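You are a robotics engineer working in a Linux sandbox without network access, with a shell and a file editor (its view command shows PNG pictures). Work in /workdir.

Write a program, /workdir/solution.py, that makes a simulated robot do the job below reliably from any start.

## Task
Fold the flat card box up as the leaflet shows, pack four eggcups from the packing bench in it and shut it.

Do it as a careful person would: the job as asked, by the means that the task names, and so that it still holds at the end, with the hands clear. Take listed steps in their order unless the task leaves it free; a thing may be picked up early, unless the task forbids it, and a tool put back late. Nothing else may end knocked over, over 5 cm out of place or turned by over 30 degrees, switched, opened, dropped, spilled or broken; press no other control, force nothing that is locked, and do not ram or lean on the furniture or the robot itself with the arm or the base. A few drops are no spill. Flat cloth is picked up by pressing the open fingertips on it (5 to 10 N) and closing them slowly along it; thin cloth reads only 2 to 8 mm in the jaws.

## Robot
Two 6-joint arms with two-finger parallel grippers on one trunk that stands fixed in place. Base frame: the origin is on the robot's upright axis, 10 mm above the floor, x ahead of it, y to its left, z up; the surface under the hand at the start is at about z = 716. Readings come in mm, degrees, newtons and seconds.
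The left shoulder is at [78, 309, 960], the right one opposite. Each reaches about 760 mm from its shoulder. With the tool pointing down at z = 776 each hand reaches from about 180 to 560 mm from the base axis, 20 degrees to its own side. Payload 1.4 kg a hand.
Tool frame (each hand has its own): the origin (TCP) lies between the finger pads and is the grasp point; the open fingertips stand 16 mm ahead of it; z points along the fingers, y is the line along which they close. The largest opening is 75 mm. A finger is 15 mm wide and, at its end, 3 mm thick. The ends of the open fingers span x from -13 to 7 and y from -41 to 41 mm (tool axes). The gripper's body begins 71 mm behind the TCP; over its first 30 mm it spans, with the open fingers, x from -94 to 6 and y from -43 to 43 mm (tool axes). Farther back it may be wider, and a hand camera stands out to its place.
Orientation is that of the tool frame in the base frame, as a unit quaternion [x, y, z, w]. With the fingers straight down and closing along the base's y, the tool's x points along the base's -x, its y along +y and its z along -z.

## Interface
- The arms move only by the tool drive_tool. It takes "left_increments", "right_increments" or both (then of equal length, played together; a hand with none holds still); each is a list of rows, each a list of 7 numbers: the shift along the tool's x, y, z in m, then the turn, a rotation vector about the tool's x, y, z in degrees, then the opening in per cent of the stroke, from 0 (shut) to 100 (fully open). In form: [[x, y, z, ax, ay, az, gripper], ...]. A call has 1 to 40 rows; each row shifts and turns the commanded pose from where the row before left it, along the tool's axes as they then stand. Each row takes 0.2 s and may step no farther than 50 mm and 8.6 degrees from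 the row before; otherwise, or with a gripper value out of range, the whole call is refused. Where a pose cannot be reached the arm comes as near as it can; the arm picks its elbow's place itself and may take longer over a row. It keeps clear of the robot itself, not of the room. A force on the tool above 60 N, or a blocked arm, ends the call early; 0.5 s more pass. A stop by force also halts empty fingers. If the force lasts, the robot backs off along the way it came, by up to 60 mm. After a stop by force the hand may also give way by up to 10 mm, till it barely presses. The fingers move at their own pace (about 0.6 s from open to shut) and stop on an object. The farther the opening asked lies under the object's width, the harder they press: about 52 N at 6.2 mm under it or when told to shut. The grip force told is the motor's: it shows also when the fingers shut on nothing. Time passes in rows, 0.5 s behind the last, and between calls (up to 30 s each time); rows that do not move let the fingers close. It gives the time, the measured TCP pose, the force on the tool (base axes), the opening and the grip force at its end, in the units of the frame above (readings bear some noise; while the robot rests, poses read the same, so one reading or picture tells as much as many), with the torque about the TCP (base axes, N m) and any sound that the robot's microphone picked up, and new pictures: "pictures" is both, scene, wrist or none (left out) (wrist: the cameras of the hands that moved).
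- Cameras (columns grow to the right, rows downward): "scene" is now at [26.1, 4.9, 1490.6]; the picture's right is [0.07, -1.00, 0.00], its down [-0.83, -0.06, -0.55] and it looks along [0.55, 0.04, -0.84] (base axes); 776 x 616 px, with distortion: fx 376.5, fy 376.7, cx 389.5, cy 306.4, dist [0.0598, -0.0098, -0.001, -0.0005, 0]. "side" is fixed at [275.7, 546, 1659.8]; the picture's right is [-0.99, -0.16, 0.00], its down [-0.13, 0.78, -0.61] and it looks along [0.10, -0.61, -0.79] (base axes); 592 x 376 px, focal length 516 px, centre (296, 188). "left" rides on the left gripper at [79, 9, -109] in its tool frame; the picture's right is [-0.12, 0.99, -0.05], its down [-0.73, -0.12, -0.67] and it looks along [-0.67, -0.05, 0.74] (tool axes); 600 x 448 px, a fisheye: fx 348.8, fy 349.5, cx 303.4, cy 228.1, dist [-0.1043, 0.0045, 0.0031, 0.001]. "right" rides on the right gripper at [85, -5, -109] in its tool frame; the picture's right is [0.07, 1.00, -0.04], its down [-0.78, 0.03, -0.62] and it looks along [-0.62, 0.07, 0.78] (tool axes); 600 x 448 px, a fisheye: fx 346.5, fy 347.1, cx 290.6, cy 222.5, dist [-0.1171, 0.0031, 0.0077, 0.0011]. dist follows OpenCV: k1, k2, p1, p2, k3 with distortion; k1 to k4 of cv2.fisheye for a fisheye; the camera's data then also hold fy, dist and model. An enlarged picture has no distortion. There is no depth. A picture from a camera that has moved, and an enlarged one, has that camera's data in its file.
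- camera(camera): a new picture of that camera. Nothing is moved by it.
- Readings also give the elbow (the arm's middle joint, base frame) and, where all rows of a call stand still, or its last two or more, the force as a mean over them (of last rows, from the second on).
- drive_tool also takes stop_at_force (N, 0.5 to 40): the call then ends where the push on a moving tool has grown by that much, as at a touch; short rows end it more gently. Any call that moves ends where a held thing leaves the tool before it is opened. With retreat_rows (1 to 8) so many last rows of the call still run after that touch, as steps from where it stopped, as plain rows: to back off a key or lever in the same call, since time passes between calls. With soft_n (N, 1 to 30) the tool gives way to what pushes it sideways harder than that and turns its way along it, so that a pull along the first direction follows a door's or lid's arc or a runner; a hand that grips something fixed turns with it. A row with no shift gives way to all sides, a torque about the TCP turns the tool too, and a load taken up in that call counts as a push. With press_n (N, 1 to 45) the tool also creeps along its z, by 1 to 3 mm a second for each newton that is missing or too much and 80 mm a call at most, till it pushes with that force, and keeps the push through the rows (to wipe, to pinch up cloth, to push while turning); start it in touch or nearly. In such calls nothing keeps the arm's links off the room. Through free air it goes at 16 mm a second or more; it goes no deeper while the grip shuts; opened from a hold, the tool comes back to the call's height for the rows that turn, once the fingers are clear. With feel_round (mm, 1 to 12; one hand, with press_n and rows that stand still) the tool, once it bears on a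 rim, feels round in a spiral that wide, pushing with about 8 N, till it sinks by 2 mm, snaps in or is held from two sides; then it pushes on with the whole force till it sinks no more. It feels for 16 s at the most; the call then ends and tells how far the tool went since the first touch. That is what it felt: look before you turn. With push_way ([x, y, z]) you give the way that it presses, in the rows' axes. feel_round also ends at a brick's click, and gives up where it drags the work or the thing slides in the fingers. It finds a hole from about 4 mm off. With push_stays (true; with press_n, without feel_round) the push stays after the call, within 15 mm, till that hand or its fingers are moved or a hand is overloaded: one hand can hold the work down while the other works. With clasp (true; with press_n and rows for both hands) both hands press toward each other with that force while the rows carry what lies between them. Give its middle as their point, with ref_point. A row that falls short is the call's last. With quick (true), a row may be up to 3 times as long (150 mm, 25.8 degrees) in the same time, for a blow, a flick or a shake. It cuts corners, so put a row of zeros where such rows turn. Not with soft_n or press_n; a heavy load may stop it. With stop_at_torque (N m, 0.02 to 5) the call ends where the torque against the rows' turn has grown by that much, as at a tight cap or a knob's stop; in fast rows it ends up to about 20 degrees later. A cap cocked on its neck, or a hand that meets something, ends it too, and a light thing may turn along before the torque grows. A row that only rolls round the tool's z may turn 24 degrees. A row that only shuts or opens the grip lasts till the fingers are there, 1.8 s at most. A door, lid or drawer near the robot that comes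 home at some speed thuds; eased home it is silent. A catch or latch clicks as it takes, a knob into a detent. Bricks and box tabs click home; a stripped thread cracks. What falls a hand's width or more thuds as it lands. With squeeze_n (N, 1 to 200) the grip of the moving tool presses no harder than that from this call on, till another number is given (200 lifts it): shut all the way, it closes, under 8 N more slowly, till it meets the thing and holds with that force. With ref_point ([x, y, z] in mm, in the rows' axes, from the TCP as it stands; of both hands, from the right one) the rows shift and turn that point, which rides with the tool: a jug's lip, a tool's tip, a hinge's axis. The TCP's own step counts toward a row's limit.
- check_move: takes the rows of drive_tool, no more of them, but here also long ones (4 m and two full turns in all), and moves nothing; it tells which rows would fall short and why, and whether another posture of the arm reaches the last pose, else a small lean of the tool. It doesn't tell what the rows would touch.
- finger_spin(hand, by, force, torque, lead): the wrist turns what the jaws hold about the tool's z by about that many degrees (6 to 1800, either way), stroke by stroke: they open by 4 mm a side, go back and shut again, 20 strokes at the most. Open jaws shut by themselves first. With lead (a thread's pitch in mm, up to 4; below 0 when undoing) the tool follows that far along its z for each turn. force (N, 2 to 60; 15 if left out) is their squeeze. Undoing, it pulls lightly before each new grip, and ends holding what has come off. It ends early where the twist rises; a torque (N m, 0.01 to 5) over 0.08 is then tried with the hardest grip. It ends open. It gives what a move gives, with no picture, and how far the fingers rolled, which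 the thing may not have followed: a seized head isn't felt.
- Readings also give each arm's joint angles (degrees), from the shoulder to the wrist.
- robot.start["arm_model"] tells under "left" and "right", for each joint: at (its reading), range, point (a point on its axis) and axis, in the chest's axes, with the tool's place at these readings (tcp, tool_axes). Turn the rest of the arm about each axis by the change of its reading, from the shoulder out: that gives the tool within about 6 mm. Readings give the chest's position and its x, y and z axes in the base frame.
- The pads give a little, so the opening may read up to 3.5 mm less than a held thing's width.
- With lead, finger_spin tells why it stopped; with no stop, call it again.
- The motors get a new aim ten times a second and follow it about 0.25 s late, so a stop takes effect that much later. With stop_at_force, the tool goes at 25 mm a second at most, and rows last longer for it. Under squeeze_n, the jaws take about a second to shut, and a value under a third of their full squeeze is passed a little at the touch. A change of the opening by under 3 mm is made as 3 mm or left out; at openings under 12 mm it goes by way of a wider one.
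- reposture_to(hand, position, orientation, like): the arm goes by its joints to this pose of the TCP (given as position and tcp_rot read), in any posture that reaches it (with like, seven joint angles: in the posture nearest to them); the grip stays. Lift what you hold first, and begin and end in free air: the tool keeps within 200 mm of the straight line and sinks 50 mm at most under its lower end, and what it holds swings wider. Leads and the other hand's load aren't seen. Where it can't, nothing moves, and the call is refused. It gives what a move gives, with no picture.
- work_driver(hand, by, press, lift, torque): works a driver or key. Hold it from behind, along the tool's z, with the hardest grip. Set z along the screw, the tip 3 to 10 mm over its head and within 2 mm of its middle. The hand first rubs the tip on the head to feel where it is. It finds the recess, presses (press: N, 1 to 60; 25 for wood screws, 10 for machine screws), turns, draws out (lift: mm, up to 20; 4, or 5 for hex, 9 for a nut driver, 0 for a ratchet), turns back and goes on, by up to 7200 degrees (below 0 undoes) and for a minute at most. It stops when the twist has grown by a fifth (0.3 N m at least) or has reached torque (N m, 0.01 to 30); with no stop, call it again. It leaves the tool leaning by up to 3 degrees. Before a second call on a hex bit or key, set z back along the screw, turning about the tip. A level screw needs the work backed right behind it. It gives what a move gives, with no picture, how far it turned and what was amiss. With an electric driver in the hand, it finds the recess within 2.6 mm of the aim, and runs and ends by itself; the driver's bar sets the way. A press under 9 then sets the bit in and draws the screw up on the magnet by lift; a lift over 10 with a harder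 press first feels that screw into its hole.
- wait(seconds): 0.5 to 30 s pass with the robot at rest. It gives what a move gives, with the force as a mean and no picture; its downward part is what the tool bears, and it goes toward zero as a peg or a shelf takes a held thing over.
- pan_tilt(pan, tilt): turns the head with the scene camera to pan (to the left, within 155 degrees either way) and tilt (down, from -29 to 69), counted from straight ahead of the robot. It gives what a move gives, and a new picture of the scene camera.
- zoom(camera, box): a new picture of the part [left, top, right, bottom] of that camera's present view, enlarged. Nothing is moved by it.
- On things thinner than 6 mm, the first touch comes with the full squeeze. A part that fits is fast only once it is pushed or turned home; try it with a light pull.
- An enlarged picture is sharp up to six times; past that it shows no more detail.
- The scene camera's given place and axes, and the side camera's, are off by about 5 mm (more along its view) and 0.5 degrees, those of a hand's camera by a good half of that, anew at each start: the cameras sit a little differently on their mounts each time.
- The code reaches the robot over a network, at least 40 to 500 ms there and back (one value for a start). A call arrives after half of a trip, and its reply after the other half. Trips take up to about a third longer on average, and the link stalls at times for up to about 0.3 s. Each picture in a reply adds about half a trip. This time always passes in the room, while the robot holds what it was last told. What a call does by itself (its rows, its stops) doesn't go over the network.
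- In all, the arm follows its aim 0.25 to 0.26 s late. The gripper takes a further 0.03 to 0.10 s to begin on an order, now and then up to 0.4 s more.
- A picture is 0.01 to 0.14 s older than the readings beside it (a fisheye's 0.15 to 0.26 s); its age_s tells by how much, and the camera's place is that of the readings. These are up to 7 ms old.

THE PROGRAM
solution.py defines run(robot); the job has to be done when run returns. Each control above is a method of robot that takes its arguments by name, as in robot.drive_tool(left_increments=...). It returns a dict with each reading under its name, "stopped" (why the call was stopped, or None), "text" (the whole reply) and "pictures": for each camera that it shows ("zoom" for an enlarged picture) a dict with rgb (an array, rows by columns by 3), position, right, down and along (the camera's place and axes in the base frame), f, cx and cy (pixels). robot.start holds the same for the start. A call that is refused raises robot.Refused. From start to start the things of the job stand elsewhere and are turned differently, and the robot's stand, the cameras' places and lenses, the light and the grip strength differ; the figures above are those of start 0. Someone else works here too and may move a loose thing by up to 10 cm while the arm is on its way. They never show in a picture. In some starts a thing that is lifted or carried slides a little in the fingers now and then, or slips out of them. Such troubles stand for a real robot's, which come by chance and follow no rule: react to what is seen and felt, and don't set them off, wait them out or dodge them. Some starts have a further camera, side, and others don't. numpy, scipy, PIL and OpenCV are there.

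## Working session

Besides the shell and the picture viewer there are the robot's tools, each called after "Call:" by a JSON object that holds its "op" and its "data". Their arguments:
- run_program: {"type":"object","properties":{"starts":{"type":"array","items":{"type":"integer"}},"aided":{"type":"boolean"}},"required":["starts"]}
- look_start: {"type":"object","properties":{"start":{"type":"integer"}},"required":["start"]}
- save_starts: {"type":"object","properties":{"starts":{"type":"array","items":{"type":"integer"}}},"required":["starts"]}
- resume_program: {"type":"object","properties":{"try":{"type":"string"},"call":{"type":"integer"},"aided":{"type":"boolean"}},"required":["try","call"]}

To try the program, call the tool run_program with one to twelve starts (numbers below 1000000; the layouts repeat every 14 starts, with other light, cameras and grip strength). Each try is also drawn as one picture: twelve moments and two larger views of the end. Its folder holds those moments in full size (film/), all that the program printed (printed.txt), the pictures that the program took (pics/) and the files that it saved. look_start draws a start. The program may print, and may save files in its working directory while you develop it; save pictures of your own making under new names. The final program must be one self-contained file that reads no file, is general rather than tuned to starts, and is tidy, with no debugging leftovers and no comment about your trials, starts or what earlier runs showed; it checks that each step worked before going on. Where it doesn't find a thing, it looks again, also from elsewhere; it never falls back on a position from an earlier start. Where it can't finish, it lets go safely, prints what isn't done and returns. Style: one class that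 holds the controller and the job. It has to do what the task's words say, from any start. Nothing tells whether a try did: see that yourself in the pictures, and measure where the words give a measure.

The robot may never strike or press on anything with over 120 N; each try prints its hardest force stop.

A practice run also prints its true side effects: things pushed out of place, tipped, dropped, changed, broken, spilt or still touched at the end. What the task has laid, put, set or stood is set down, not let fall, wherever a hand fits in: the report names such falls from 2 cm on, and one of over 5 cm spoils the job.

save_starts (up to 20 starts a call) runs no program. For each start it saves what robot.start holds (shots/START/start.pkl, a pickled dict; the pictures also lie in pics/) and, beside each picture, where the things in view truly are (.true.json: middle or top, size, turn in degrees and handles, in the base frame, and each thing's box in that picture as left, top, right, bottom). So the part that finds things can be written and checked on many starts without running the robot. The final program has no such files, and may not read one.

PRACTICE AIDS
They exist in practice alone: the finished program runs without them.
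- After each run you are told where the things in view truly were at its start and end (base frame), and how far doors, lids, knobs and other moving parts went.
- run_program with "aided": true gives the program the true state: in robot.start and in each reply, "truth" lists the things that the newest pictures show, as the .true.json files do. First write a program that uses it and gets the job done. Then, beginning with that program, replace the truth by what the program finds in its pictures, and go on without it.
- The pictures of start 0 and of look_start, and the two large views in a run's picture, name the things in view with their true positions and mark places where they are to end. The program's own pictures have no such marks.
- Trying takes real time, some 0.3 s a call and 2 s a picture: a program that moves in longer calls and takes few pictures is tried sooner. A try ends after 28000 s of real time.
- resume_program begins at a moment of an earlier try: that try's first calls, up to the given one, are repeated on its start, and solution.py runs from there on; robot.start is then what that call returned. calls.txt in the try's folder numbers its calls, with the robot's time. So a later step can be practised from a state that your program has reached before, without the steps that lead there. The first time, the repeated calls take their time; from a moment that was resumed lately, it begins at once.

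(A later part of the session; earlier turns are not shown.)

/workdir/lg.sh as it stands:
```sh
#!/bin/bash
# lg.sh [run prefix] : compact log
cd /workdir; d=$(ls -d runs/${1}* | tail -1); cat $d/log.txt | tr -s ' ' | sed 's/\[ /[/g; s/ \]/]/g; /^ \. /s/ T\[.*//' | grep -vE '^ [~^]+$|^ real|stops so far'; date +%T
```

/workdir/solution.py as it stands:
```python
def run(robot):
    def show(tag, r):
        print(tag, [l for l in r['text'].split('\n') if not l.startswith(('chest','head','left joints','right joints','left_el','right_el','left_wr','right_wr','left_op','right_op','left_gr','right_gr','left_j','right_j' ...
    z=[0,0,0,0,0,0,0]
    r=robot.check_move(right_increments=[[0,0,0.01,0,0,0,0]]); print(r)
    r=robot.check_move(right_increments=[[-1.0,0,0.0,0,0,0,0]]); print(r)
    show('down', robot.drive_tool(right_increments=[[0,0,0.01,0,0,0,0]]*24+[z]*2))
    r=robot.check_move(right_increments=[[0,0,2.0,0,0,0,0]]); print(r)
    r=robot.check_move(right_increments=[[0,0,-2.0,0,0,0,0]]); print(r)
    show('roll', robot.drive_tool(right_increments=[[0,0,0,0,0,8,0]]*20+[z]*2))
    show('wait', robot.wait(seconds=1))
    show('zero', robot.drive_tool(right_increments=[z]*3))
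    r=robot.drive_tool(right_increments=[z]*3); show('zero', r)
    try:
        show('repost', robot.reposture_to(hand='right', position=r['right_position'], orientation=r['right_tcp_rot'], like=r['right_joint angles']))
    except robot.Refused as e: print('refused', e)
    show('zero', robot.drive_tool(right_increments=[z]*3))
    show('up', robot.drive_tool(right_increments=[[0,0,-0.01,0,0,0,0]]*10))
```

Call:
{"op": "run_program", "data": {"starts": [0], "aided": true}}

```text
start 0: the program crashed; ended at 7 s after 4 calls; force stops 0; side effects: cup box is still touched; picture: runs/077_start0/film.png
truly, at the start (base frame, mm): flat card box middle [380.0, -240.0, 717.0], turned 163.0 degrees; eggcup middle [298.0, 67.0, 732.0], turned -6.0 degrees; flat card box inside top [379.0, -241.0, 718.0], turned 163.0 degrees; eggcup middle [331.0, 156.0, 732.0], turned 34.0 degrees; eggcup middle [510.0, 174.0, 732.0], turned -155.0 degrees; eggcup middle [404.0, 65.0, 732.0], turned 135.0 degrees; flat card box back wall middle [347.0, -347.0, 717.0], turned to -0.0 degrees (shut 90.0, open 0.0); flat card box left side middle [482.0, -271.0, 717.0], turned to -0.0 degrees (shut 90.0, open 0.0); flat card box right side middle [277.0, -208.0, 717.0], turned to -0.0 degrees (shut 90.0, open 0.0); flat card box front wall middle [412.0, -132.0, 717.0], turned to -0.0 degrees (shut 90.0, open 0.0); flat card box left back ear middle [449.0, -378.0, 717.0], turned to 0.0 degrees (shut 90.0, open 0.0); flat card box right back ear middle [245.0, -315.0, 717.0], turned to 0.0 degrees (shut 90.0, open 0.0); flat card box wall top middle [421.0, -105.0, 717.0], turned to -0.0 degrees (shut 90.0, open 0.0); flat card box left front ear middle [515.0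, -163.0, 717.0], turned to -0.0 degrees (shut 90.0, open 0.0); flat card box right front ear middle [310.0, -101.0, 717.0], turned to -0.0 degrees (shut 90.0, open 0.0); flat card box inner wall middle [429.0, -77.0, 717.0], turned to -0.0 degrees (shut 90.0, open 0.0)
truly, at the end (base frame, mm): flat card box middle [380.0, -240.0, 717.0], turned 163.0 degrees; eggcup middle [298.0, 67.0, 732.0], turned -6.0 degrees; flat card box inside top [379.0, -241.0, 718.0], turned 163.0 degrees; eggcup middle [331.0, 156.0, 732.0], turned 34.0 degrees; eggcup middle [510.0, 174.0, 732.0], turned -155.0 degrees; eggcup middle [404.0, 65.0, 732.0], turned 135.0 degrees; flat card box left side middle [482.0, -271.0, 717.0], turned to 0.0 degrees (shut 90.0, open 0.0); flat card box back wall middle [347.0, -347.0, 717.0], turned to 0.0 degrees (shut 90.0, open 0.0); flat card box right side middle [277.0, -208.0, 717.0], turned to 0.0 degrees (shut 90.0, open 0.0); flat card box front wall middle [412.0, -132.0, 717.0], turned to 0.0 degrees (shut 90.0, open 0.0); flat card box left back ear middle [449.0, -378.0, 717.0], turned to 0.0 degrees (shut 90.0, open 0.0); flat card box right back ear middle [245.0, -315.0, 717.0], turned to 0.0 degrees (shut 90.0, open 0.0); flat card box wall top middle [421.0, -105.0, 717.0], turned to -0.0 degrees (shut 90.0, open 0.0); flat card box left front ear middle [515.0, -163.0, 717.0], turned to 0.0 degrees (shut 90.0, open 0.0); flat card box right front ear middle [310.0, -101.0, 717.0], turned to 0.0 degrees (shut 90.0, open 0.0); flat card box inner wall middle [429.0, -77.0, 717.0], turned to -0.0 degrees (shut 90.0, open 0.0)
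truly, parts that move: flat card box back wall turns from 90 (shut) to 0 (open) degrees: -0 at the start, -0 to -0 on the way, 0 at the end; flat card box left side turns from 90 (shut) to 0 (open) degrees: -0 at the start, -0 to -0 on the way, 0 at the end; flat card box right side turns from 90 (shut) to 0 (open) degrees: -0 at the start, -0 to -0 on the way, 0 at the end; flat card box front wall turns from 90 (shut) to 0 (open) degrees: -0 at the start, -0 to -0 on the way, 0 at the end; flat card box left back ear turns from 90 (shut) to 0 (open) degrees: 0 at the start, 0 to 0 on the way, 0 at the end; flat card box right back ear turns from 90 (shut) to 0 (open) degrees: 0 at the start, 0 to 0 on the way, 0 at the end; flat card box wall top turns from 90 (shut) to 0 (open) degrees: -0 at the start, -0 to -0 on the way, -0 at the end; flat card box left front ear turns from 90 (shut) to 0 (open) degrees: -0 at the start, -0 to -0 on the way, 0 at the end
': [0.29, 0.96, 0.0], 'pivot': [302.0, -216.0, 717.0], 'now': -0.0, 'shut_open': [90.0, 0.0]}, {'name': 'flat card box front wall', 'centre': [412.0, -132.0, 717.0], 'moves': 'turns', 'axis': [0.96, -0.29, 0.0], 'pivot': [405.0, -157.0, 717.0], 'now': -0.0, 'shut_open': [90.0, 0.0]}, {'name': 'flat card box left back ear', 'centre': [449.0, -378.0, 717.0], 'handles': [[433.0, -396.0, 717.0]], 'moves': 'turns', 'axis': [-0.96, 0.29, 0.0], 'pivot': [458.0, -351.0, 717.0], 'now': 0.0, 'shut_open': [90.0, 0.0]}, {'name': 'flat card box right back ear', 'centre': [245.0, -315.0, 717.0], 'handles': [[242.0, -338.0, 717.0]], 'moves': 'turns', 'axis': [-0.96, 0.29, 0.0], 'pivot': [252.0, -288.0, 717.0], 'now': 0.0, 'shut_open': [90.0, 0.0]}, {'name': 'flat card box wall top', 'centre': [421.0, -105.0, 717.0], 'moves': 'turns',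 'axis': [0.96, -0.29, 0.0], 'pivot': [420.0, -108.0, 717.0], 'now': -0.0, 'shut_open': [90.0, 0.0]}, {'name': 'flat card box left front ear', 'centre': [515.0, -163.0, 717.0], 'handles': [[512.0, -139.0, 717.0]], 'moves': 'turns', 'axis': [0.96, -0.29, 0.0], 'pivot': [507.0, -192.0, 717.0], 'now': -0.0, 'shut_open': [90.0, 0.0]}, {'name': 'flat card box right front ear', 'centre': [310.0, -101.0, 717.0], 'handles': [[321.0, -80.0, 717.0]], 'moves': 'turns', 'axis': [0.96, -0.29, 0.0], 'pivot': [301.0, -129.0, 717.0], 'now': -0.0, 'shut_open': [90.0, 0.0]}, {'name': 'flat card box inner wall', 'centre': [429.0, -77.0, 717.0], 'handles': [[434.0, -61.0, 717.0]], 'moves': 'turns', 'axis': [0.96, -0.29, 0.0], 'pivot': [422.0, -102.0, 717.0], 'now': -0.0, 'shut_open': [90.0, 0.0]}], 'pictures': {}}
down ['t: 6.3', 'left_position: [276.6, 441.5, 1009.2]', 'left_contact_force: [0.0, -0.3, -0.9]', 'left_mean force: [0.36, -0.15, 0.44]', 'right_position: [388.9, -257.5, 732.1]', 'right_contact_force: [-3.6, -1.9, 27.5]', 'right_mean force: [-3.8, -1.33, 27.48]']
Traceback (most recent call last):
  File "solution.py", line 8, in run
    r=robot.check_move(right_increments=[[0,0,2.0,0,0,0,0]]); print(r)
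Refused: 2.0 is not a number from -1.5 to 1.5
```

```bash
cd /workdir && grep -o "^{.\{0,700\}" runs/077_start0/printed.txt | sed "s/'truth'.*//" ; sed -i 's/; print(r)$/; print(r["text"])/; s/\[0,0,2.0,/[0,0,1.4,/; s/\[0,0,-2.0,/[0,0,-1.4,/' solution.py
```

```text
{'stopped': None, 'text': 'every row is in reach', 'every row is in reach': '', 
{'stopped': None, 'text': 'right hand would fall short: row 1 (row 1: joint 4 at its end (1 is at the shoulder); short by 892.0 mm and 0.0 degrees; no clear posture reaches the last pose from here)', 'right hand would fall short': 'row 1 (row 1: joint 4 at its end (1 is at the shoulder); short by 892.0 mm and 0.0 degrees; no clear posture reaches the last pose from here)', 
```

Call:
{"op": "run_program", "data": {"starts": [0], "aided": true}}

```text
start 0: the program ran to its end; ended at 20 s after 12 calls; force stops 0; side effects: none; picture: runs/078_start0/film.png
truly, at the start (base frame, mm): flat card box middle [380.0, -240.0, 717.0], turned 163.0 degrees; eggcup middle [298.0, 67.0, 732.0], turned -6.0 degrees; flat card box inside top [379.0, -241.0, 718.0], turned 163.0 degrees; eggcup middle [331.0, 156.0, 732.0], turned 34.0 degrees; eggcup middle [510.0, 174.0, 732.0], turned -155.0 degrees; eggcup middle [404.0, 65.0, 732.0], turned 135.0 degrees; flat card box back wall middle [347.0, -347.0, 717.0], turned to -0.0 degrees (shut 90.0, open 0.0); flat card box left side middle [482.0, -271.0, 717.0], turned to -0.0 degrees (shut 90.0, open 0.0); flat card box right side middle [277.0, -208.0, 717.0], turned to -0.0 degrees (shut 90.0, open 0.0); flat card box front wall middle [412.0, -132.0, 717.0], turned to -0.0 degrees (shut 90.0, open 0.0); flat card box left back ear middle [449.0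, -378.0, 717.0], turned to 0.0 degrees (shut 90.0, open 0.0); flat card box right back ear middle [245.0, -315.0, 717.0], turned to 0.0 degrees (shut 90.0, open 0.0); flat card box wall top middle [421.0, -105.0, 717.0], turned to -0.0 degrees (shut 90.0, open 0.0); flat card box left front ear middle [515.0, -163.0, 717.0], turned to -0.0 degrees (shut 90.0, open 0.0); flat card box right front ear middle [310.0, -101.0, 717.0], turned to -0.0 degrees (shut 90.0, open 0.0); flat card box inner wall middle [429.0, -77.0, 717.0], turned to -0.0 degrees (shut 90.0, open 0.0)
truly, at the end (base frame, mm): flat card box middle [380.0, -240.0, 717.0], turned 163.0 degrees; eggcup middle [298.0, 67.0, 732.0], turned -6.0 degrees; flat card box inside top [379.0, -241.0, 719.0], turned 163.0 degrees; eggcup middle [331.0, 156.0, 732.0], turned 34.0 degrees; eggcup middle [510.0, 174.0, 732.0], turned -155.0 degrees; eggcup middle [404.0, 65.0, 732.0], turned 135.0 degrees; flat card box left side middle [482.0, -271.0, 717.0], turned to 0.0 degrees (shut 90.0, open 0.0); flat card box back wall middle [347.0, -347.0, 717.0], turned to 0.0 degrees (shut 90.0, open 0.0); flat card box right side middle [277.0, -208.0, 717.0], turned to 0.0 degrees (shut 90.0, open 0.0); flat card box front wall middle [412.0, -132.0, 717.0], turned to 0.0 degrees (shut 90.0, open 0.0); flat card box left back ear middle [450.0, -378.0, 717.0], turned to 0.0 degrees (shut 90.0, open 0.0); flat card box left front ear middle [515.0, -163.0, 717.0], turned to -0.0 degrees (shut 90.0, open 0.0); flat card box wall top middle [421.0, -105.0, 717.0], turned to -0.0 degrees (shut 90.0, open 0.0); flat card box right back ear middle [245.0, -315.0, 717.0], turned to 0.0 degrees (shut 90.0, open 0.0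); flat card box right front ear middle [310.0, -101.0, 717.0], turned to -0.0 degrees (shut 90.0, open 0.0); flat card box inner wall middle [429.0, -77.0, 717.0], turned to -0.0 degrees (shut 90.0, open 0.0)
truly, parts that move: flat card box back wall turns from 90 (shut) to 0 (open) degrees: -0 at the start, -0 to -0 on the way, 0 at the end; flat card box left side turns from 90 (shut) to 0 (open) degrees: -0 at the start, -0 to -0 on the way, 0 at the end; flat card box right side turns from 90 (shut) to 0 (open) degrees: -0 at the start, -0 to -0 on the way, 0 at the end; flat card box front wall turns from 90 (shut) to 0 (open) degrees: -0 at the start, -0 to -0 on the way, 0 at the end; flat card box left back ear turns from 90 (shut) to 0 (open) degrees: 0 at the start, 0 to 0 on the way, 0 at the end; flat card box right back ear turns from 90 (shut) to 0 (open) degrees: 0 at the start, 0 to 0 on the way, 0 at the end; flat card box wall top turns from 90 (shut) to 0 (open) degrees: -0 at the start, -0 to -0 on the way, -0 at the end; flat card box left front ear turns from 90 (shut) to 0 (open) degrees: -0 at the start, -0 to -0 on the way, -0 at the end
 its end (1 is at the shoulder); short by 892.0 mm and 0.0 degrees; no clear posture reaches the last pose from here)
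down ['t: 6.3', 'left_position: [276.6, 441.5, 1009.2]', 'left_contact_force: [0.0, -0.3, -0.9]', 'left_mean force: [0.36, -0.15, 0.44]', 'right_position: [388.9, -257.5, 732.1]', 'right_contact_force: [-3.6, -1.9, 27.5]', 'right_mean force: [-3.8, -1.33, 27.48]']
right hand would fall short: row 1 (row 1: joint 2 at its end (1 is at the shoulder); short by 1086.0 mm and 0.0 degrees; no clear posture reaches the last pose from here)
right hand would fall short: row 1 (row 1: joint 4 at its end (1 is at the shoulder); short by 1074.0 mm and 0.0 degrees; no clear posture reaches the last pose from here)
roll ['t: 10.8', 'left_position: [276.6, 441.5, 1009.2]', 'left_contact_force: [0.5, -0.1, -0.4]', 'right_position: [395.4, -248.6, 728.3]', 'right_contact_force: [-6.9, -4.3, 34.3]', 'right hand out of reach, approached as far as the arm can: row 16 (row 16: joint 6 at its end (1 is at the shoulder); short by 1.0 mm and 8.0 degrees)']
wait ['t: 12.6', 'left_position: [276.6, 441.5, 1009.2]', 'left_contact_force: [0.2, -0.2, -0.3]', 'left_mean force: [0.03, -0.09, -0.17]', 'right_position: [395.4, -248.6, 728.3]', 'right_contact_force: [-6.8, -3.9, 33.7]', 'right_mean force: [-7.16, -4.47, 33.55]']
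zero ['t: 13.9', 'left_position: [276.6, 441.5, 1009.2]', 'left_contact_force: [-0.3, -0.1, -0.6]', 'left_mean force: [0.05, -0.06, -0.01]', 'right_position: [395.5, -248.6, 728.3]', 'right_contact_force: [-7.2, -4.7, 33.2]', 'right_mean force: [-6.86, -4.14, 33.59]']
zero ['t: 15.2', 'left_position: [276.6, 441.5, 1009.2]', 'left_contact_force: [0.2, 0.5, -0.4]', 'left_mean force: [0.06, -0.12, -0.07]', 'right_position: [395.5, -248.5, 728.3]', 'right_contact_force: [-6.3, -3.5, 33.4]', 'right_mean force: [-7.22, -4.07, 33.27]']
repost ['t: 16.2', 'left_position: [276.6, 441.5, 1009.2]', 'left_contact_force: [-0.3, 0.6, -0.5]', 'right_position: [398.3, -248.2, 734.0]', 'right_contact_force: [-1.2, -0.3, 4.8]']
zero ['t: 17.6', 'left_position: [276.6, 441.5, 1009.2]', 'left_contact_force: [-0.3, -0.4, -0.5]', 'left_mean force: [-0.04, 0.05, -0.27]', 'right_position: [398.3, -248.1, 733.9]', 'right_contact_force: [-0.8, -0.7, 4.9]', 'right_mean force: [-0.48, -0.88, 5.56]']
up ['t: 20.3', 'left_position: [276.6, 441.5, 1009.2]', 'left_contact_force: [-0.8, 0.1, 0.2]', 'right_position: [390.4, -255.6, 823.3]', 'right_contact_force: [0.6, 0.0, -2.3]']
```

```bash
cd /workdir; ./lg.sh 076_start141 | sed -n '/checkpoint fold_front/,$p' | cut -c1-200 | head -24; echo; ./lg.sh 076_start144 | sed -n '/checkpoint fold_front/,/checkpoint fold_back/p' | cut -c1-200; ls runs/076_start141/*.jpg | sed 's/.*\///' | tr '\n' ' ' | tail -c 700
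```

```text
== checkpoint fold_front call 445 t 1097.3 T[391 -5 727 -1 t0] front=89.5 rim=81.4 inner=97.7 flap=24.7? FS=89.0 FFE=89.6 FBE=82.3 FW=22.2? NS=89.0 NFE=89.6 NBE=85.3 NW=22.2?
450 LOOK s202/269 [397.9 -6.5 -1.3] err [6.9 -1.5 -0.3] 
454 LOOK s170/192 [397.7 -6.5 -1.2] err [6.3 -1.7 -0.4] rim=90(81) inner=90(98) 
 . 458 up u -54.5 v -2 z 226.9 Fu -0.2 Fv -0.2 Fz -0.8 g 70.2 0
 . 459 rest u 178.5 v -1 z 152.2 Fu 0.1 Fv 0.1 Fz -0.0 g 70.2 0
461 LOOK s132/193 [397.6 -6. -1.2] err [5.9 -1.1 -0.4] rim=90(81) inner=90(98) back=15() 
 . 465 up u -55.2 v -2 z 226.1 Fu 0.1 Fv -0.2 Fz -0.6 g 70.2 0
 . 466 rest u 178.4 v -1 z 153.3 Fu -0.1 Fv 0.5 Fz -0.2 g 70.2 0
468 LOOK s148/192 [397.4 -5.8 -1.2] err [5.7 -0.9 -0.4] rim=90(81) inner=90(98) back=15() 
 . 472 up u -56.4 v -2 z 226.1 Fu 0.4 Fv -0.0 Fz -0.2 g 70.2 0
 . 473 rest u 177.6 v -1 z 153.0 Fu 0.4 Fv 0.2 Fz 0.4 g 70.2 0
475 LOOK s150/190 [397.3 -5.7 -1.1] err [5.6 -0.8 -0.3] rim=90(81) inner=90(98) back=14() 
 . 479 up u -56.1 v -0 z 225.7 Fu 0.2 Fv -0.2 Fz -0.3 g 70.2 0
 . 480 rest u 178.3 v -0 z 153.3 Fu -0.0 Fv -0.1 Fz 0.0 g 70.2 0
482 LOOK s153/190 [397.4 -5.4 -1.1] err [5.1 -0.5 -0.5] rim=89(81) inner=89(98) back=14() 
PRINT While trying to fold the back wall: the back does not stay folded @ ['fold_back', 'lift_lid', 'fold']
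487 LOOK s190/267 [397. -5.4 -1.1] err [5. -0.4 -0.1] 
491 LOOK s166/192 [397. -5.5 -1.1] err [4.8 -0.7 -0.4] rim=90(81) inner=90(98) back=12(4) 
 . 495 up u -56.8 v -2 z 225.6 Fu 0.6 Fv -0.2 Fz 0.1 g 70.2 0
 . 496 rest u 177.3 v -2 z 153.2 Fu 0.3 Fv 0.2 Fz 0.3 g 70.2 0
498 LOOK s164/192 [397. -5.6 -1.] err [4.7 -1. -0.6] rim=90(81) inner=90(98) back=12() 
 . 502 up u -56.4 v -3 z 226.0 Fu 0.2 Fv -0.0 Fz -0.4 g 70.2 0
 . 503 rest u 177.5 v -1 z 152.0 Fu 0.3 Fv 0.3 Fz 0.4 g 70.2 0
505 LOOK s166/192 [397.1 -5.6 -0.9] err [4.8 -0.9 -0.5] rim=89(82) inner=89(98) back=11() 

== checkpoint fold_front call 444 t 1128.5 T[382 -7 718 0 t0] front=89.4 rim=87.8 inner=91.4 flap=22.0? FS=89.9 FFE=89.6 FBE=86.0 FW=23.3? NS=89.2 NFE=89.6 NBE=86.8 NW=19.7?
449 LOOK s204/269 [388.6 -3.8 0.1] err [6.6 3.2 0.1] 
453 LOOK s167/193 [388.6 -4. 0.2] err [6.2 3.4 -0.2] 
 . 457 up u -55.5 v -1 z 232.6 Fu -0.4 Fv -0.0 Fz -1.6 g 69.9 0
 . 458 rest u 182.8 v 0 z 152.1 Fu -1.5 Fv 0.6 Fz -1.2 g 69.9 0
460 LOOK s153/193 [389.2 -4.1 0.2] err [6.6 3.3 -0.1] back=33() 
 . 462 flat u 190.8 v -1 z 61.5 Fu 0.0 Fv 0.1 Fz -0.5 g 75.0 0
467 LOOK s166/193 r111/122 [389.7 -4.2 0.3] err [6.5 3.4 -0.2] back=5(4) 
== checkpoint fold_back call 467 t 1195.8 T[383 -8 718 0 t0] front=89.4 rim=87.8 inner=91.4 back=4.3 lid=-2.7? flap=25.5? FS=89.9 FFE=89.6 FBE=86.0 FW=23.3? NS=89.2 NFE=89.6 NBE=86.9 NW=19.7?
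314_scene.jpg p315_scene.jpg p316_scene.jpg p320_scene.jpg p331_right.jpg p333_scene.jpg p336_scene.jpg p337_scene.jpg p341_scene.jpg p351_right.jpg p353_scene.jpg p363_right.jpg p365_scene.jpg p375_right.jpg p377_scene.jpg p380_scene.jpg p381_scene.jpg p385_scene.jpg p395_left.jpg p397_scene.jpg p407_left.jpg p409_scene.jpg p417_left.jpg p419_scene.jpg p428_left.jpg p430_scene.jpg p449_scene.jpg p450_scene.jpg p454_scene.jpg p461_scene.jpg p468_scene.jpg p475_scene.jpg p482_scene.jpg p486_scene.jpg p487_scene.jpg p491_scene.jpg p498_scene.jpg p505_scene.jpg p512_scene.jpg p519_scene.jpg p523_scene.jpg p524_scene.jpg p528_scene.jpg p535_scene.jpg p542_scene.jpg p549_scene.jpg p556_scene.jpg 
```

```bash
cd /workdir && cat mont.py | head -30; ./py - <<'E'
import cv2, numpy as np
ims=[cv2.resize(cv2.imread(f'runs/076_start{s}/p{n}_scene.jpg')[200:450,290:600],None,fx=2,fy=2,interpolation=cv2.INTER_CUBIC) for s,n in ((141,450),(141,461),(141,487),(144,460))]
cv2.imwrite('tmp/a.png',np.vstack([np.hstack(ims[:2]),np.hstack(ims[2:])]))
E
ls runs/076_start141/film
```

```text
import sys,cv2,numpy as np
def mont(files,out,cols=3,scale=1.0,labels=None):
    ims=[cv2.imread(f) if isinstance(f,str) else f for f in files]
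    h=max(i.shape[0] for i in ims); w=max(i.shape[1] for i in ims)
    rows=(len(ims)+cols-1)//cols
    M=np.zeros((rows*h,cols*w,3),np.uint8)
    for k,i in enumerate(ims):
        i=i.copy()
        l=labels[k] if labels else (files[k].split('/')[-1] if isinstance(files[k],str) else str(k))
        cv2.putText(i,l,(5,20),0,0.6,(0,255,255),2)
        M[k//cols*h:k//cols*h+i.shape[0],k%cols*w:k%cols*w+i.shape[1]]=i
    if scale!=1: M=cv2.resize(M,None,fx=scale,fy=scale,interpolation=cv2.INTER_AREA)
    cv2.imwrite(out,M)
if __name__=='__main__':
    mont(sys.argv[4:],sys.argv[1],int(sys.argv[2]),float(sys.argv[3]))
00_0s.png
01_53s.png
02_91s.png
03_150s.png
04_244s.png
05_386s.png
06_543s.png
07_722s.png
08_869s.png
09_1067s.png
10_1213s.png
11_1413s.png
```

View /workdir/tmp/a.png

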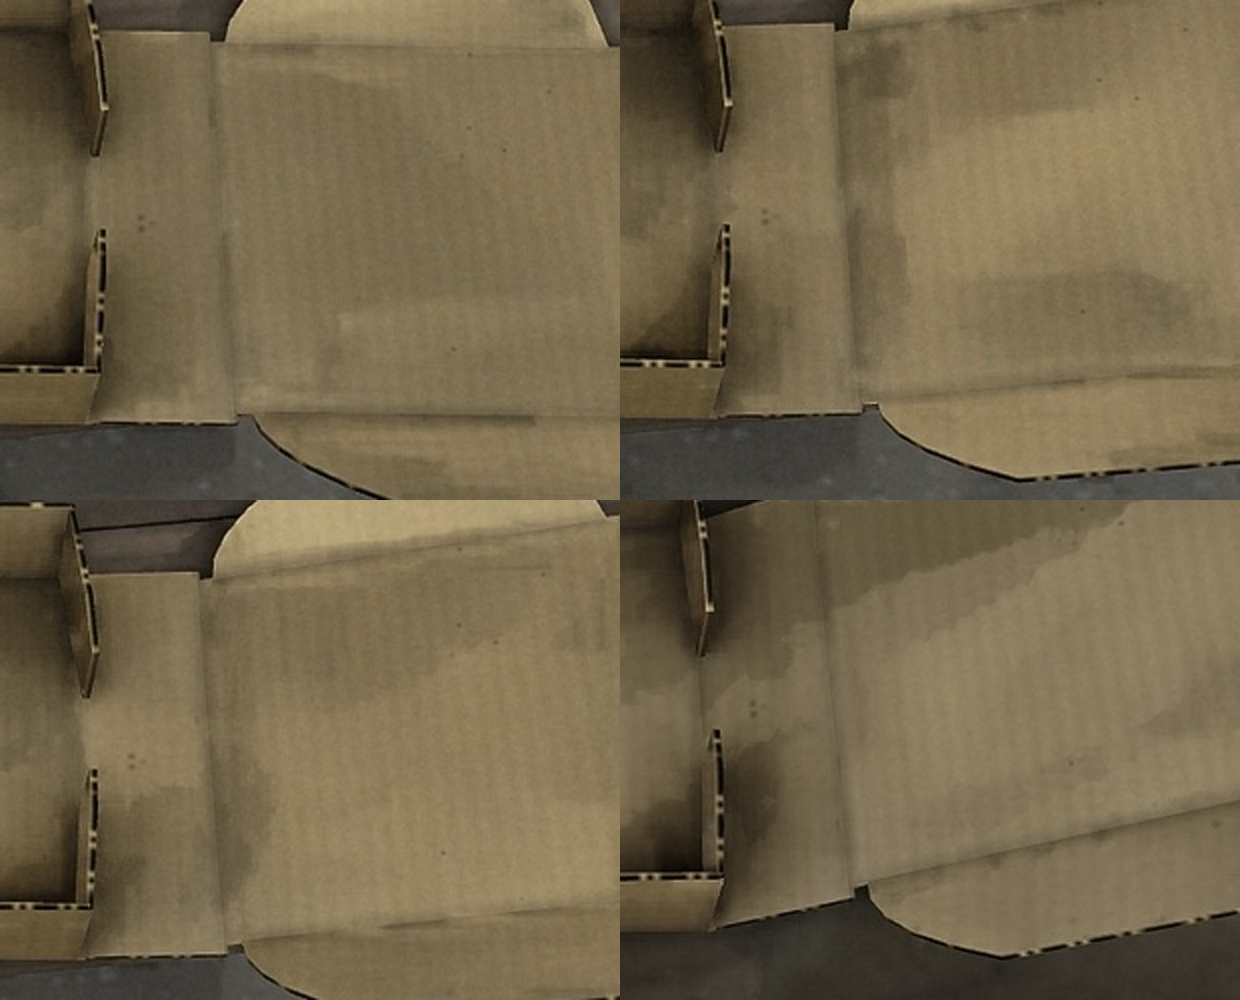

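```bash
cd /workdir && ./lg.sh 076_start142 | sed -n '/checkpoint get_ready/,/PRINT While trying to raise the front/p' | cut -c1-200 | grep -vE "mount|cal s|cal r|cal l| pinched |torque" | head -75
```

```text
== checkpoint get_ready call 80 t 165.2 T[516 -275 723 17 t0] 
 edges [(7, 287), (-84, -333)] home [398. -5. 0.]
85 LOOK r118/121 [515. -266.8 17.6] err [-0.6 7.8 0.3] 
 . 88 a 28 u 50.0 v -0 z 22.4 Fu -5.0 Fv -0.7 Fz -32.5 g 56.8 19
 . 92 a 38 u 43.4 v 1 z 35.1 Fu -4.4 Fv -0.0 Fz -28.2 g 59.5 15
98 LOOK s325/341 r217/225 [511.4 -268. 17.8] err [-0.2 8.4 0.5] NS=21(22) 
102 LOOK r109/112 [512.2 -269. 17.6] err [0.6 7.4 0.3] 
 . 105 a 28 u 44.2 v -1 z 20.7 Fu -4.7 Fv -0.3 Fz -33.5 g 54.0 18
 . 109 a 42 u 38.8 v -1 z 30.3 Fu -3.8 Fv -0.1 Fz -26.0 g 42.8 13
115 LOOK s310/333 r207/225 [511.1 -268.9 17.6] err [0.1 8.3 0.3] NS=29(30) 
119 LOOK r104/110 [511.7 -270.3 17.5] err [0.7 6.9 0.1] 
 . 122 a 28 u 40.9 v 24 z 16.1 Fu -4.9 Fv -0.8 Fz -31.9 g 40.3 24
 . 126 a 38 u 34.0 v 24 z 27.6 Fu -3.8 Fv 0.0 Fz -27.9 g 45.8 12
132 LOOK s310/333 r204/224 [511. -269.2 17.6] err [-0. 8.6 0.3] NS=32(33) 
136 LOOK r94/111 [511.5 -270.3 17.4] err [0.5 7.5 0.1] 
 . 139 a 28 u 39.7 v -26 z 15.7 Fu -4.4 Fv -0.4 Fz -33.6 g 37.2 24
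 . 143 a 42 u 31.9 v -25 z 27.2 Fu -3.1 Fv 0.1 Fz -27.0 g 37.0 15
149 LOOK s304/332 r199/222 [511.9 -269.8 17.4] err [0.1 8.8 0.5] NS=36(38) 
153 LOOK r101/111 [512.6 -271.1 17.2] err [0.8 7.5 0.2] 
 . 156 a 28 u 7.5 v -2 z 2.8 Fu -4.0 Fv -0.3 Fz -32.5 g 2.3 31
 . 160 a 42 u 0.2 v -1 z 10.4 Fu -2.6 Fv 0.6 Fz -25.6 g 9.3 12
166 LOOK s313/327 r189/218 [508.3 -271.4 17.5] err [0.5 8.6 0.4] NS=70(70) 
166 drag [398. -5. 0.]
176 LOOK s324/333 [394.4 -7.8 -0.8] err [0.4 5.2 0.2] NS=70() 
== checkpoint fetch_blank call 176 t 440.9 T[394 -13 723 -1 t0] NS=69.8?
== checkpoint gauge_arms call 228 t 529.6 T[394 -13 723 -1 t0] NS=69.8
234 LOOK l119/134 [392.9 -6.2 -0.5] err [-1.5 6.4 0.5] 
 . 237 a 28 u 49.0 v 1 z 20.5 Fu -4.7 Fv 0.0 Fz -32.8 g 64.6 20
 . 241 a 50 u 34.7 v -2 z 38.2 Fu -3.6 Fv 0.2 Fz -24.7 g 51.9 10
247 LOOK s325/332 l188/225 [392. -10. -0.7] err [-1.6 5.4 0.3] inner=22(22) 
251 LOOK r81/127 [394. -10.9 -0.8] err [0.4 4.5 0.3] 
 . 254 a 28 u 42.8 v -2 z 19.8 Fu -5.9 Fv 0.3 Fz -29.6 g 60.6 20
 . 258 a 50 u 34.9 v 2 z 35.4 Fu -7.0 Fv 0.0 Fz -19.6 g 46.7 15
264 LOOK s326/333 r120/172 [389.3 -10.2 -0.8] err [-1.9 5.4 0.4] FS=24(23) 
268 LOOK r97/141 [392.1 -13. -0.9] err [1. 2.6 0.3] 
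 . 271 a 28 u 37.2 v 1 z 16.8 Fu -6.1 Fv 0.4 Fz -30.4 g 50.7 17
 . 275 a 50 u 27.1 v 1 z 28.6 Fu -7.4 Fv 0.6 Fz -19.1 g 38.8 15
281 LOOK s331/336 r112/141 [387.9 -8.4 -1.6] err [-2. 5.5 0.4] FW=24(24) 
285 LOOK r100/103 [388.6 -9.8 -1.8] err [-1.4 3.9 0.2] 
 . 288 a 28 u 39.4 v -3 z 17.3 Fu -5.7 Fv 0.6 Fz -31.9 g 50.7 19
 . 292 a 50 u 31.1 v 1 z 32.1 Fu -4.5 Fv -0.4 Fz -24.6 g 41.2 10
298 LOOK s326/334 r83/105 [388.5 -9.8 -1.8] err [-1.5 5.4 0.2] flap=25(26) 
300 LOOK s325/334 [388.5 -9.7 -1.8] err [-1.5 5.3 0.2] 
304 LOOK s164/168 [388.3 -9.9 -1.8] err [-2.1 5.1 0.4] 
 . 307 lifted u 22.3 v 31 z 18.2 Fu -4.1 Fv -1.4 Fz 1.9 g 75.0 1
313 LOOK s166/169 r170/195 [386.3 -10.5 -0.9] err [-2.5 5.3 0.5] NW=20(20) 
== checkpoint break_creases call 313 t 758.4 T[389 -16 723 -1 t0] rim=1.2? inner=21.9? flap=26.3 FS=23.3 FW=23.5 NS=69.1 NW=19.9
317 LOOK s323/335 [386.5 -10.4 -0.9] err [-2.5 5.6 0.1] 
321 LOOK s254/265 [386.4 -10.5 -0.9] err [-2.2 5.3 0.7] 
 . 327 bent u -29.3 v -18 z 20.9 Fu -6.5 Fv -0.3 Fz -12.8 g 50.4 2
 . 328 off u 19.8 v -15 z 33.4 Fu -0.3 Fv -0.1 Fz 0.8 g 49.8 0
334 LOOK s230/240 r92/146 [385.7 -10.3 -1.1] err [-2.3 5.1 0.5] FS=87(87) FFE=-13(-14) FBE=-15(-14) 
336 drag [398. -5. 0.]
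346 LOOK s279/299 [393.9 -6.2 -0.2] err [-2.1 4.8 0.8] NS=70() 
348 LOOK s278/299 [393.7 -6.3 -0.1] err [-2.3 4.7 0.9] 
352 LOOK s223/243 [393.5 -6.4 -0.1] err [-2.3 5. 0.4] 
 . 357 bent u -36.2 v 14 z 16.5 Fu -4.4 Fv 1.2 Fz -12.6 g 50.4 2
 . 358 off u 22.3 v 16 z 31.9 Fu 0.0 Fv 0.5 Fz 0.9 g 50.0 0
364 LOOK s198/206 r139/144 [393.2 -6. -0.] err [-2.4 5.2 0.5] NS=95(94) NFE=-20(-39) NBE=-39(-39) 
== checkpoint raise_sides call 364 t 913.2 T[396 -11 723 0 t0] inner=21.9 flap=26.2? FS=86.9 FFE=-13.5 FBE=-13.6 FW=23.5? NS=94.1 NFE=-39.1 NBE=-39.1 NW=19.8?
 . 367 30 u -14.2 v -46 z 5.6 Fu -0.4 Fv 0.4 Fz 0.1 g 0.0 39
 . 369 top u -13.1 v 13 z 20.3 Fu 0.0 Fv 2.1 Fz -2.1 g 16.9 0
 . 370 off u -35.0 v -31 z 18.0 Fu -0.1 Fv -0.1 Fz 0.2 g 54.5 0
376 LOOK s196/207 r101/122 [393.4 -5.7 -0.] err [-2. 5.1 0.5] FS=86(87) FBE=86(84) NFE=-20(-39) 
 . 379 30 u -13.2 v 45 z 10.3 Fu -0.3 Fv 0.1 Fz 1.3 g 0.0 38
 . 381 top u -14.0 v -14 z 16.4 Fu -0.1 Fv -1.3 Fz -0.8 g 17.5 0
 . 382 off u -32.8 v 30 z 18.8 Fu 0.3 Fv 0.8 Fz 1.3 g 55.1 0
388 LOOK s207/215 r91/103 [393.1 -5.4 0.] err [-2.1 5.2 0.5] NS=88(88) NFE=-20(-39) NBE=86(86) 
392 LOOK s254/274 [393.3 -5.7 -0.1] err [-1.7 5.3 0.9] 
396 LOOK s158/171 [393.2 -5.8 -0.1] err [-2.2 5. 0.4] NFE=-20(-39) 
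 . 399 30 u -10.6 v 46 z 7.5 Fu -0.3 Fv -1.0 Fz -0.5 g 0.0 39
 . 401 top u -11.5 v -14 z 19.8 Fu 0.0 Fv -2.1 Fz -1.8 g 16.7 0
 . 402 off u -34.3 v 32 z 19.2 Fu 0.2 Fv -0.4 Fz -0.3 g 54.9 0
408 LOOK s157/172 l101/117 [393.6 -5.8 -0.2] err [-1.8 5. 0.3] FS=86(86) FFE=88(86) NFE=-20(-39) 
 . 411 30 u 25.1 v -60 z -0.9 Fu -5.3 Fv 8.3 Fz -9.1 g 0.0 36
```

```bash
cd /workdir && cat src/d_see.py | sed -n '1,175p'
```

```text
    # ------------------------------------------------------------------ the estimate

    def frames(self, state=None):
        """For each panel, the turn and shift that take points of the flat blank to the room."""
        state = self.state if state is None else state
        frames = {"floor": (turn(state[BOX[3]] * EZ), state[BOX[:3]])}
        for name in CREASES:
            parent, pivot, axis, _ = PANELS[name]
            pivot, step = np.array([*pivot, THICK / 2]), turn(np.array([*axis, 0]) * state[FOLD[name]])
            axes, shift = frames[parent]
            frames[name] = (axes @ step, shift + axes @ (pivot - step @ pivot))
        return frames

    def spot(self, x, y, z=0.0):
        """A point of the box frame in the room."""
        return self.state[BOX[:3]] + turn(self.state[BOX[3]] * EZ) @ [x, y, z]

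    def shoot(self, camera, box=None, head=None):
        """A new picture, with what is needed to tell where it was truly taken from."""
        if box is not None:
            picture = self.call("zoom", camera=camera, box=[int(v) for v in box])["pictures"]["zoom"]
        elif head is not None:
            picture = self.call("pan_tilt", pan=head[0], tilt=head[1])["pictures"][camera]
        else:
            picture = self.call("camera", camera=camera)["pictures"][camera]
        place = np.array(picture["position"], float)
        axes = Rotation.from_matrix(np.array([picture["right"], picture["down"], picture["along"]]).T).as_matrix()
        red = cv2.GaussianBlur(picture["rgb"][..., 0].astype(np.float32), (0, 0), 0.9)
        picture = dict(picture, camera=camera, told=(place, axes), red=red)
        if camera in HANDS:
            tcp, tool = self.read_pose(camera)
            picture.update(q=self.posture(camera), told=(tool.T @ (place - tcp), tool.T @ axes))
        picture["arms"] = {hand: (self.posture(hand), self.reply[hand + "_opening"]) for hand in HANDS}
        return picture

    def eye(self, picture):
        """A picture's true place and axes, and how these shift and turn with the unknowns."""
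        camera, (place, axes) = picture["camera"], picture["told"]
        error = self.state[MOUNT[camera]] + picture.get("jitter", self.state[JITTER])
        place, axes = place + axes @ error[:3], axes @ turn(error[3:])
        slopes = np.zeros((6, UNKNOWNS))
        if camera in HANDS:
            tcp, tool = self.true_pose(camera, picture["q"])
            place, axes = tcp + tool @ place, tool @ axes
            slopes[:, ARM[camera]] = self.error_slopes(camera, picture["q"], place)
        slopes[:, MOUNT[camera]] = slopes[:, JITTER] = np.kron(np.eye(2), axes)
        return place, axes, slopes

    def pixels(self, picture, points):
        place, axes, _ = self.eye(picture)
        return project(picture, (points - place) @ axes)

    def pixel_slopes(self, picture, points, owners=None):
        """How the pixels of points move with the unknowns (points by 2 by unknowns); owners names their panels."""
        place, axes, slopes = self.eye(picture)
        rays = points - place
        lens = np.stack([project(picture, (rays + e / 2) @ axes) - project(picture, (rays - e / 2) @ axes)
                         for e in np.eye(3)], -1)
        moves = np.radians(np.cross(rays[:, :, None], slopes[None, 3:], axis=1)) - slopes[:3]
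        if owners is not None:
            moves[:, :, BOX[:3]] += np.eye(3)
            moves[:, :, BOX[3]] += np.radians(np.cross(EZ, points - self.state[BOX[:3]]))
            for name, (turned, shift) in list(self.frames().items())[1:]:
                riders = np.isin(owners, branch(name))
                pivot, axis = turned @ [*PANELS[name][1], THICK / 2] + shift, turned @ [*PANELS[name][2], 0]
                moves[riders, :, FOLD[name]] = np.radians(np.cross(axis, points[riders] - pivot))
        return lens @ moves

    def correct(self, prior, slopes, misses, weights):
        """One step from the present estimate to the best fit of prior and misses; gives the doubt that is left."""
        root = np.linalg.cholesky(self.doubt + 1e-9 * np.eye(UNKNOWNS))
        scaled = (slopes * np.sqrt(weights)[:, None]) @ root
        doubt = root @ np.linalg.inv(np.eye(UNKNOWNS) + scaled.T @ scaled) @ root.T
        self.state = prior + doubt @ slopes.T @ (weights * (misses + slopes @ (self.state - prior)))
        return (doubt + doubt.T) / 2

    def forget(self, unknowns, spreads, values=None):
        self.doubt[unknowns], self.doubt[:, unknowns] = 0, 0
        self.doubt[unknowns, unknowns] = np.square(spreads)
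        if values is not None:
            self.state[unknowns] = values

    def arm_balls(self, picture):
        """The balls of both arms that may hide things in a picture."""
        if "balls" not in picture:
            balls = [self.balls(hand, q, grip, self.true_pose(hand, q)) for hand, (q, grip) in picture["arms"].items()]
            picture["balls"] = np.vstack([b[:24] if hand == picture["camera"] else b for hand, b in zip(HANDS, balls)])
        return picture["balls"]

    def behind_arms(self, picture, place, points):
        balls = self.arm_balls(picture)
        centres, reach = balls[:, :3] - place, np.linalg.norm(points - place, axis=1)[:, None]
        along = unit(points - place) @ centres.T
        return ((np.sum(centres ** 2, 1) - along ** 2 < (1.15 * balls[:, 3] + 3) ** 2)
                & (along > 0) & (along < reach + 10)).any(1)

    def outline(self, picture, place, state, names):
        """The edges in view: points, ways from light to dark, tangents, panels, and which are cuts that show flutes."""
        frames, folds, rows = self.frames(state), np.r_[state[list(FOLD.values())], 90], []
        for name in (name for name in EDGES if name in names):
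            (middle, flat, crease), (axes, shift) = EDGES[name], frames[name]
            middle, out = middle @ axes.T + shift, flat @ axes.T
            face = axes[:, 2] * np.sign((place - shift - THICK / 2 * axes[:, 2]) @ axes[:, 2]) + 0 * out
            cut = (np.sum(unit(place - middle) * out, 1) > 0.5) & (out[:, 2] > 0.6) & (crease < 0)
            fluted = cut & (np.abs(flat[:, 0]) > 0.6)
            plain = ~cut & (face[:, 2] > (0.3 if "ear" in name else -0.4)) & (np.abs(folds[crease]) > 40)
            for chosen, depth, way in ((plain, THICK / 2, out), (cut, 0, -face), (cut & ~fluted, 0, face)):
                rows.append([values[chosen] for values in
                             (middle + depth * face, way, np.cross(out, face), np.full(len(out), name), fluted)])
        points, outs, _, owners, _ = columns = [np.concatenate(column) for column in zip(*rows)]
        hidden = self.behind_arms(picture, place, points)
        for i, (name, (axes, shift)) in enumerate(frames.items()):
            start, end = (points + 0.4 * outs - shift) @ axes, (place - shift) @ axes
            for level in (0, THICK):
                t = (level - start[:, 2]) / (end[2] - start[:, 2] + 1e-9)
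                hidden |= (t > 1e-3) & (t < 1) & (panel_at(start + t[:, None] * (end - start)) == i) & (owners != name)
        return [column[~hidden] for column in columns]

    def contrasts(self, picture, state, names, span):
        """The edges in view (points, panels, ways across them in the picture) and their contrast at steps across."""
        place, axes, _ = self.eye(picture)
        points, outs, tangents, owners, fluted = self.outline(picture, place, state, names)
        at, off, along = (project(picture, (points + step - place) @ axes) for step in (0, outs, tangents))
        along = unit(along - at)
        across = along[:, ::-1] * (1, -1)
        across *= np.sign(np.sum((off - at) * across, 1))[:, None]
        inside = ((at > 8) & (at < np.array(picture["red"].shape[::-1]) - 9)).all(1)
        inside &= unit(points - place) @ axes[:, 2] > 0.6
        steps = np.arange(-span - 1.5, span + 1.6, 0.25)
        strips = np.array([sample(picture["red"], (at + aside * along)[:, None] + steps[:, None] * across[:, None])
                           for aside in range(-6, 7, 2)])
        drop = strips.mean(0)[:, :-12] - strips.mean(0)[:, 12:]
        contrast = np.nan_to_num(np.where(fluted[:, None], 2 * strips.std(0)[:, 6:-6], drop))
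        self.at = at[inside]  # DEV
        return points[inside], owners[inside], across[inside], steps[6:-6], contrast[inside]

    def fit(self, picture, names=PANELS):
        """Corrects the estimate by the card's edges in a picture; gives how many were found, of how many."""
        self.forget(JITTER, np.repeat((1.5, 0.3) if picture["camera"] in HANDS else (0.2, 0.02), 3), 0)
        prior = self.state.copy()
        picture.pop("jitter", None)
        for span in (80, 54, 36, 24, 16, 10, 6, 4, 3):
            points, owners, across, steps, contrast = self.contrasts(picture, self.state, names, span)
            if len(points) < 20:
                self.state = prior
                return 0, len(points)
            slopes = np.einsum("ni,niu->nu", across, self.pixel_slopes(picture, points, owners))
            limit = np.minimum(span, 3 + 3 * np.sqrt(np.sum(slopes @ self.doubt * slopes, 1)))
            contrast *= np.abs(steps) <= limit[:, None]
            misses = steps[contrast.argmax(1)]
            found = (contrast.max(1) > 12) & (np.abs(misses) < limit - 0.3)
            guess, left = self.state, misses
            for scale in (span, span / 2, span / 4, span / 4):
                self.state = guess
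                doubt = self.correct(prior, slopes, misses, found / (1 + (left / scale) ** 2) ** 2 / (2 * scale) ** 2)
                left = misses - slopes @ (self.state - guess)
        good = int(np.sum(found & (np.abs(left) < 1.5)))
        if good < max(20, 0.4 * len(points)):
            self.state = prior
            return 0, len(points)
        self.doubt, picture["jitter"], self.state[JITTER] = doubt, self.state[JITTER], 0
        return good, len(points)

    def support(self, pictures, name, angle):
        """How well the pictures bear out the card's edges, were a crease folded to this angle."""
        state, total = self.state.copy(), 0
        state[FOLD[name]] = angle
        for picture in pictures:
            *_, steps, contrast = self.contrasts(picture, state, branch(name), 3)
            total += np.sum((np.minimum(contrast / 25, 1) * (1 - (steps / 5) ** 2)).max(1, initial=0) - 0.4)
        return total

    def measure(self, pictures, folds):
        """Measures the box's place and the folds that were worked on, which are given with their likely angles."""
        still = set(PANELS).difference(*map(branch, folds))
```

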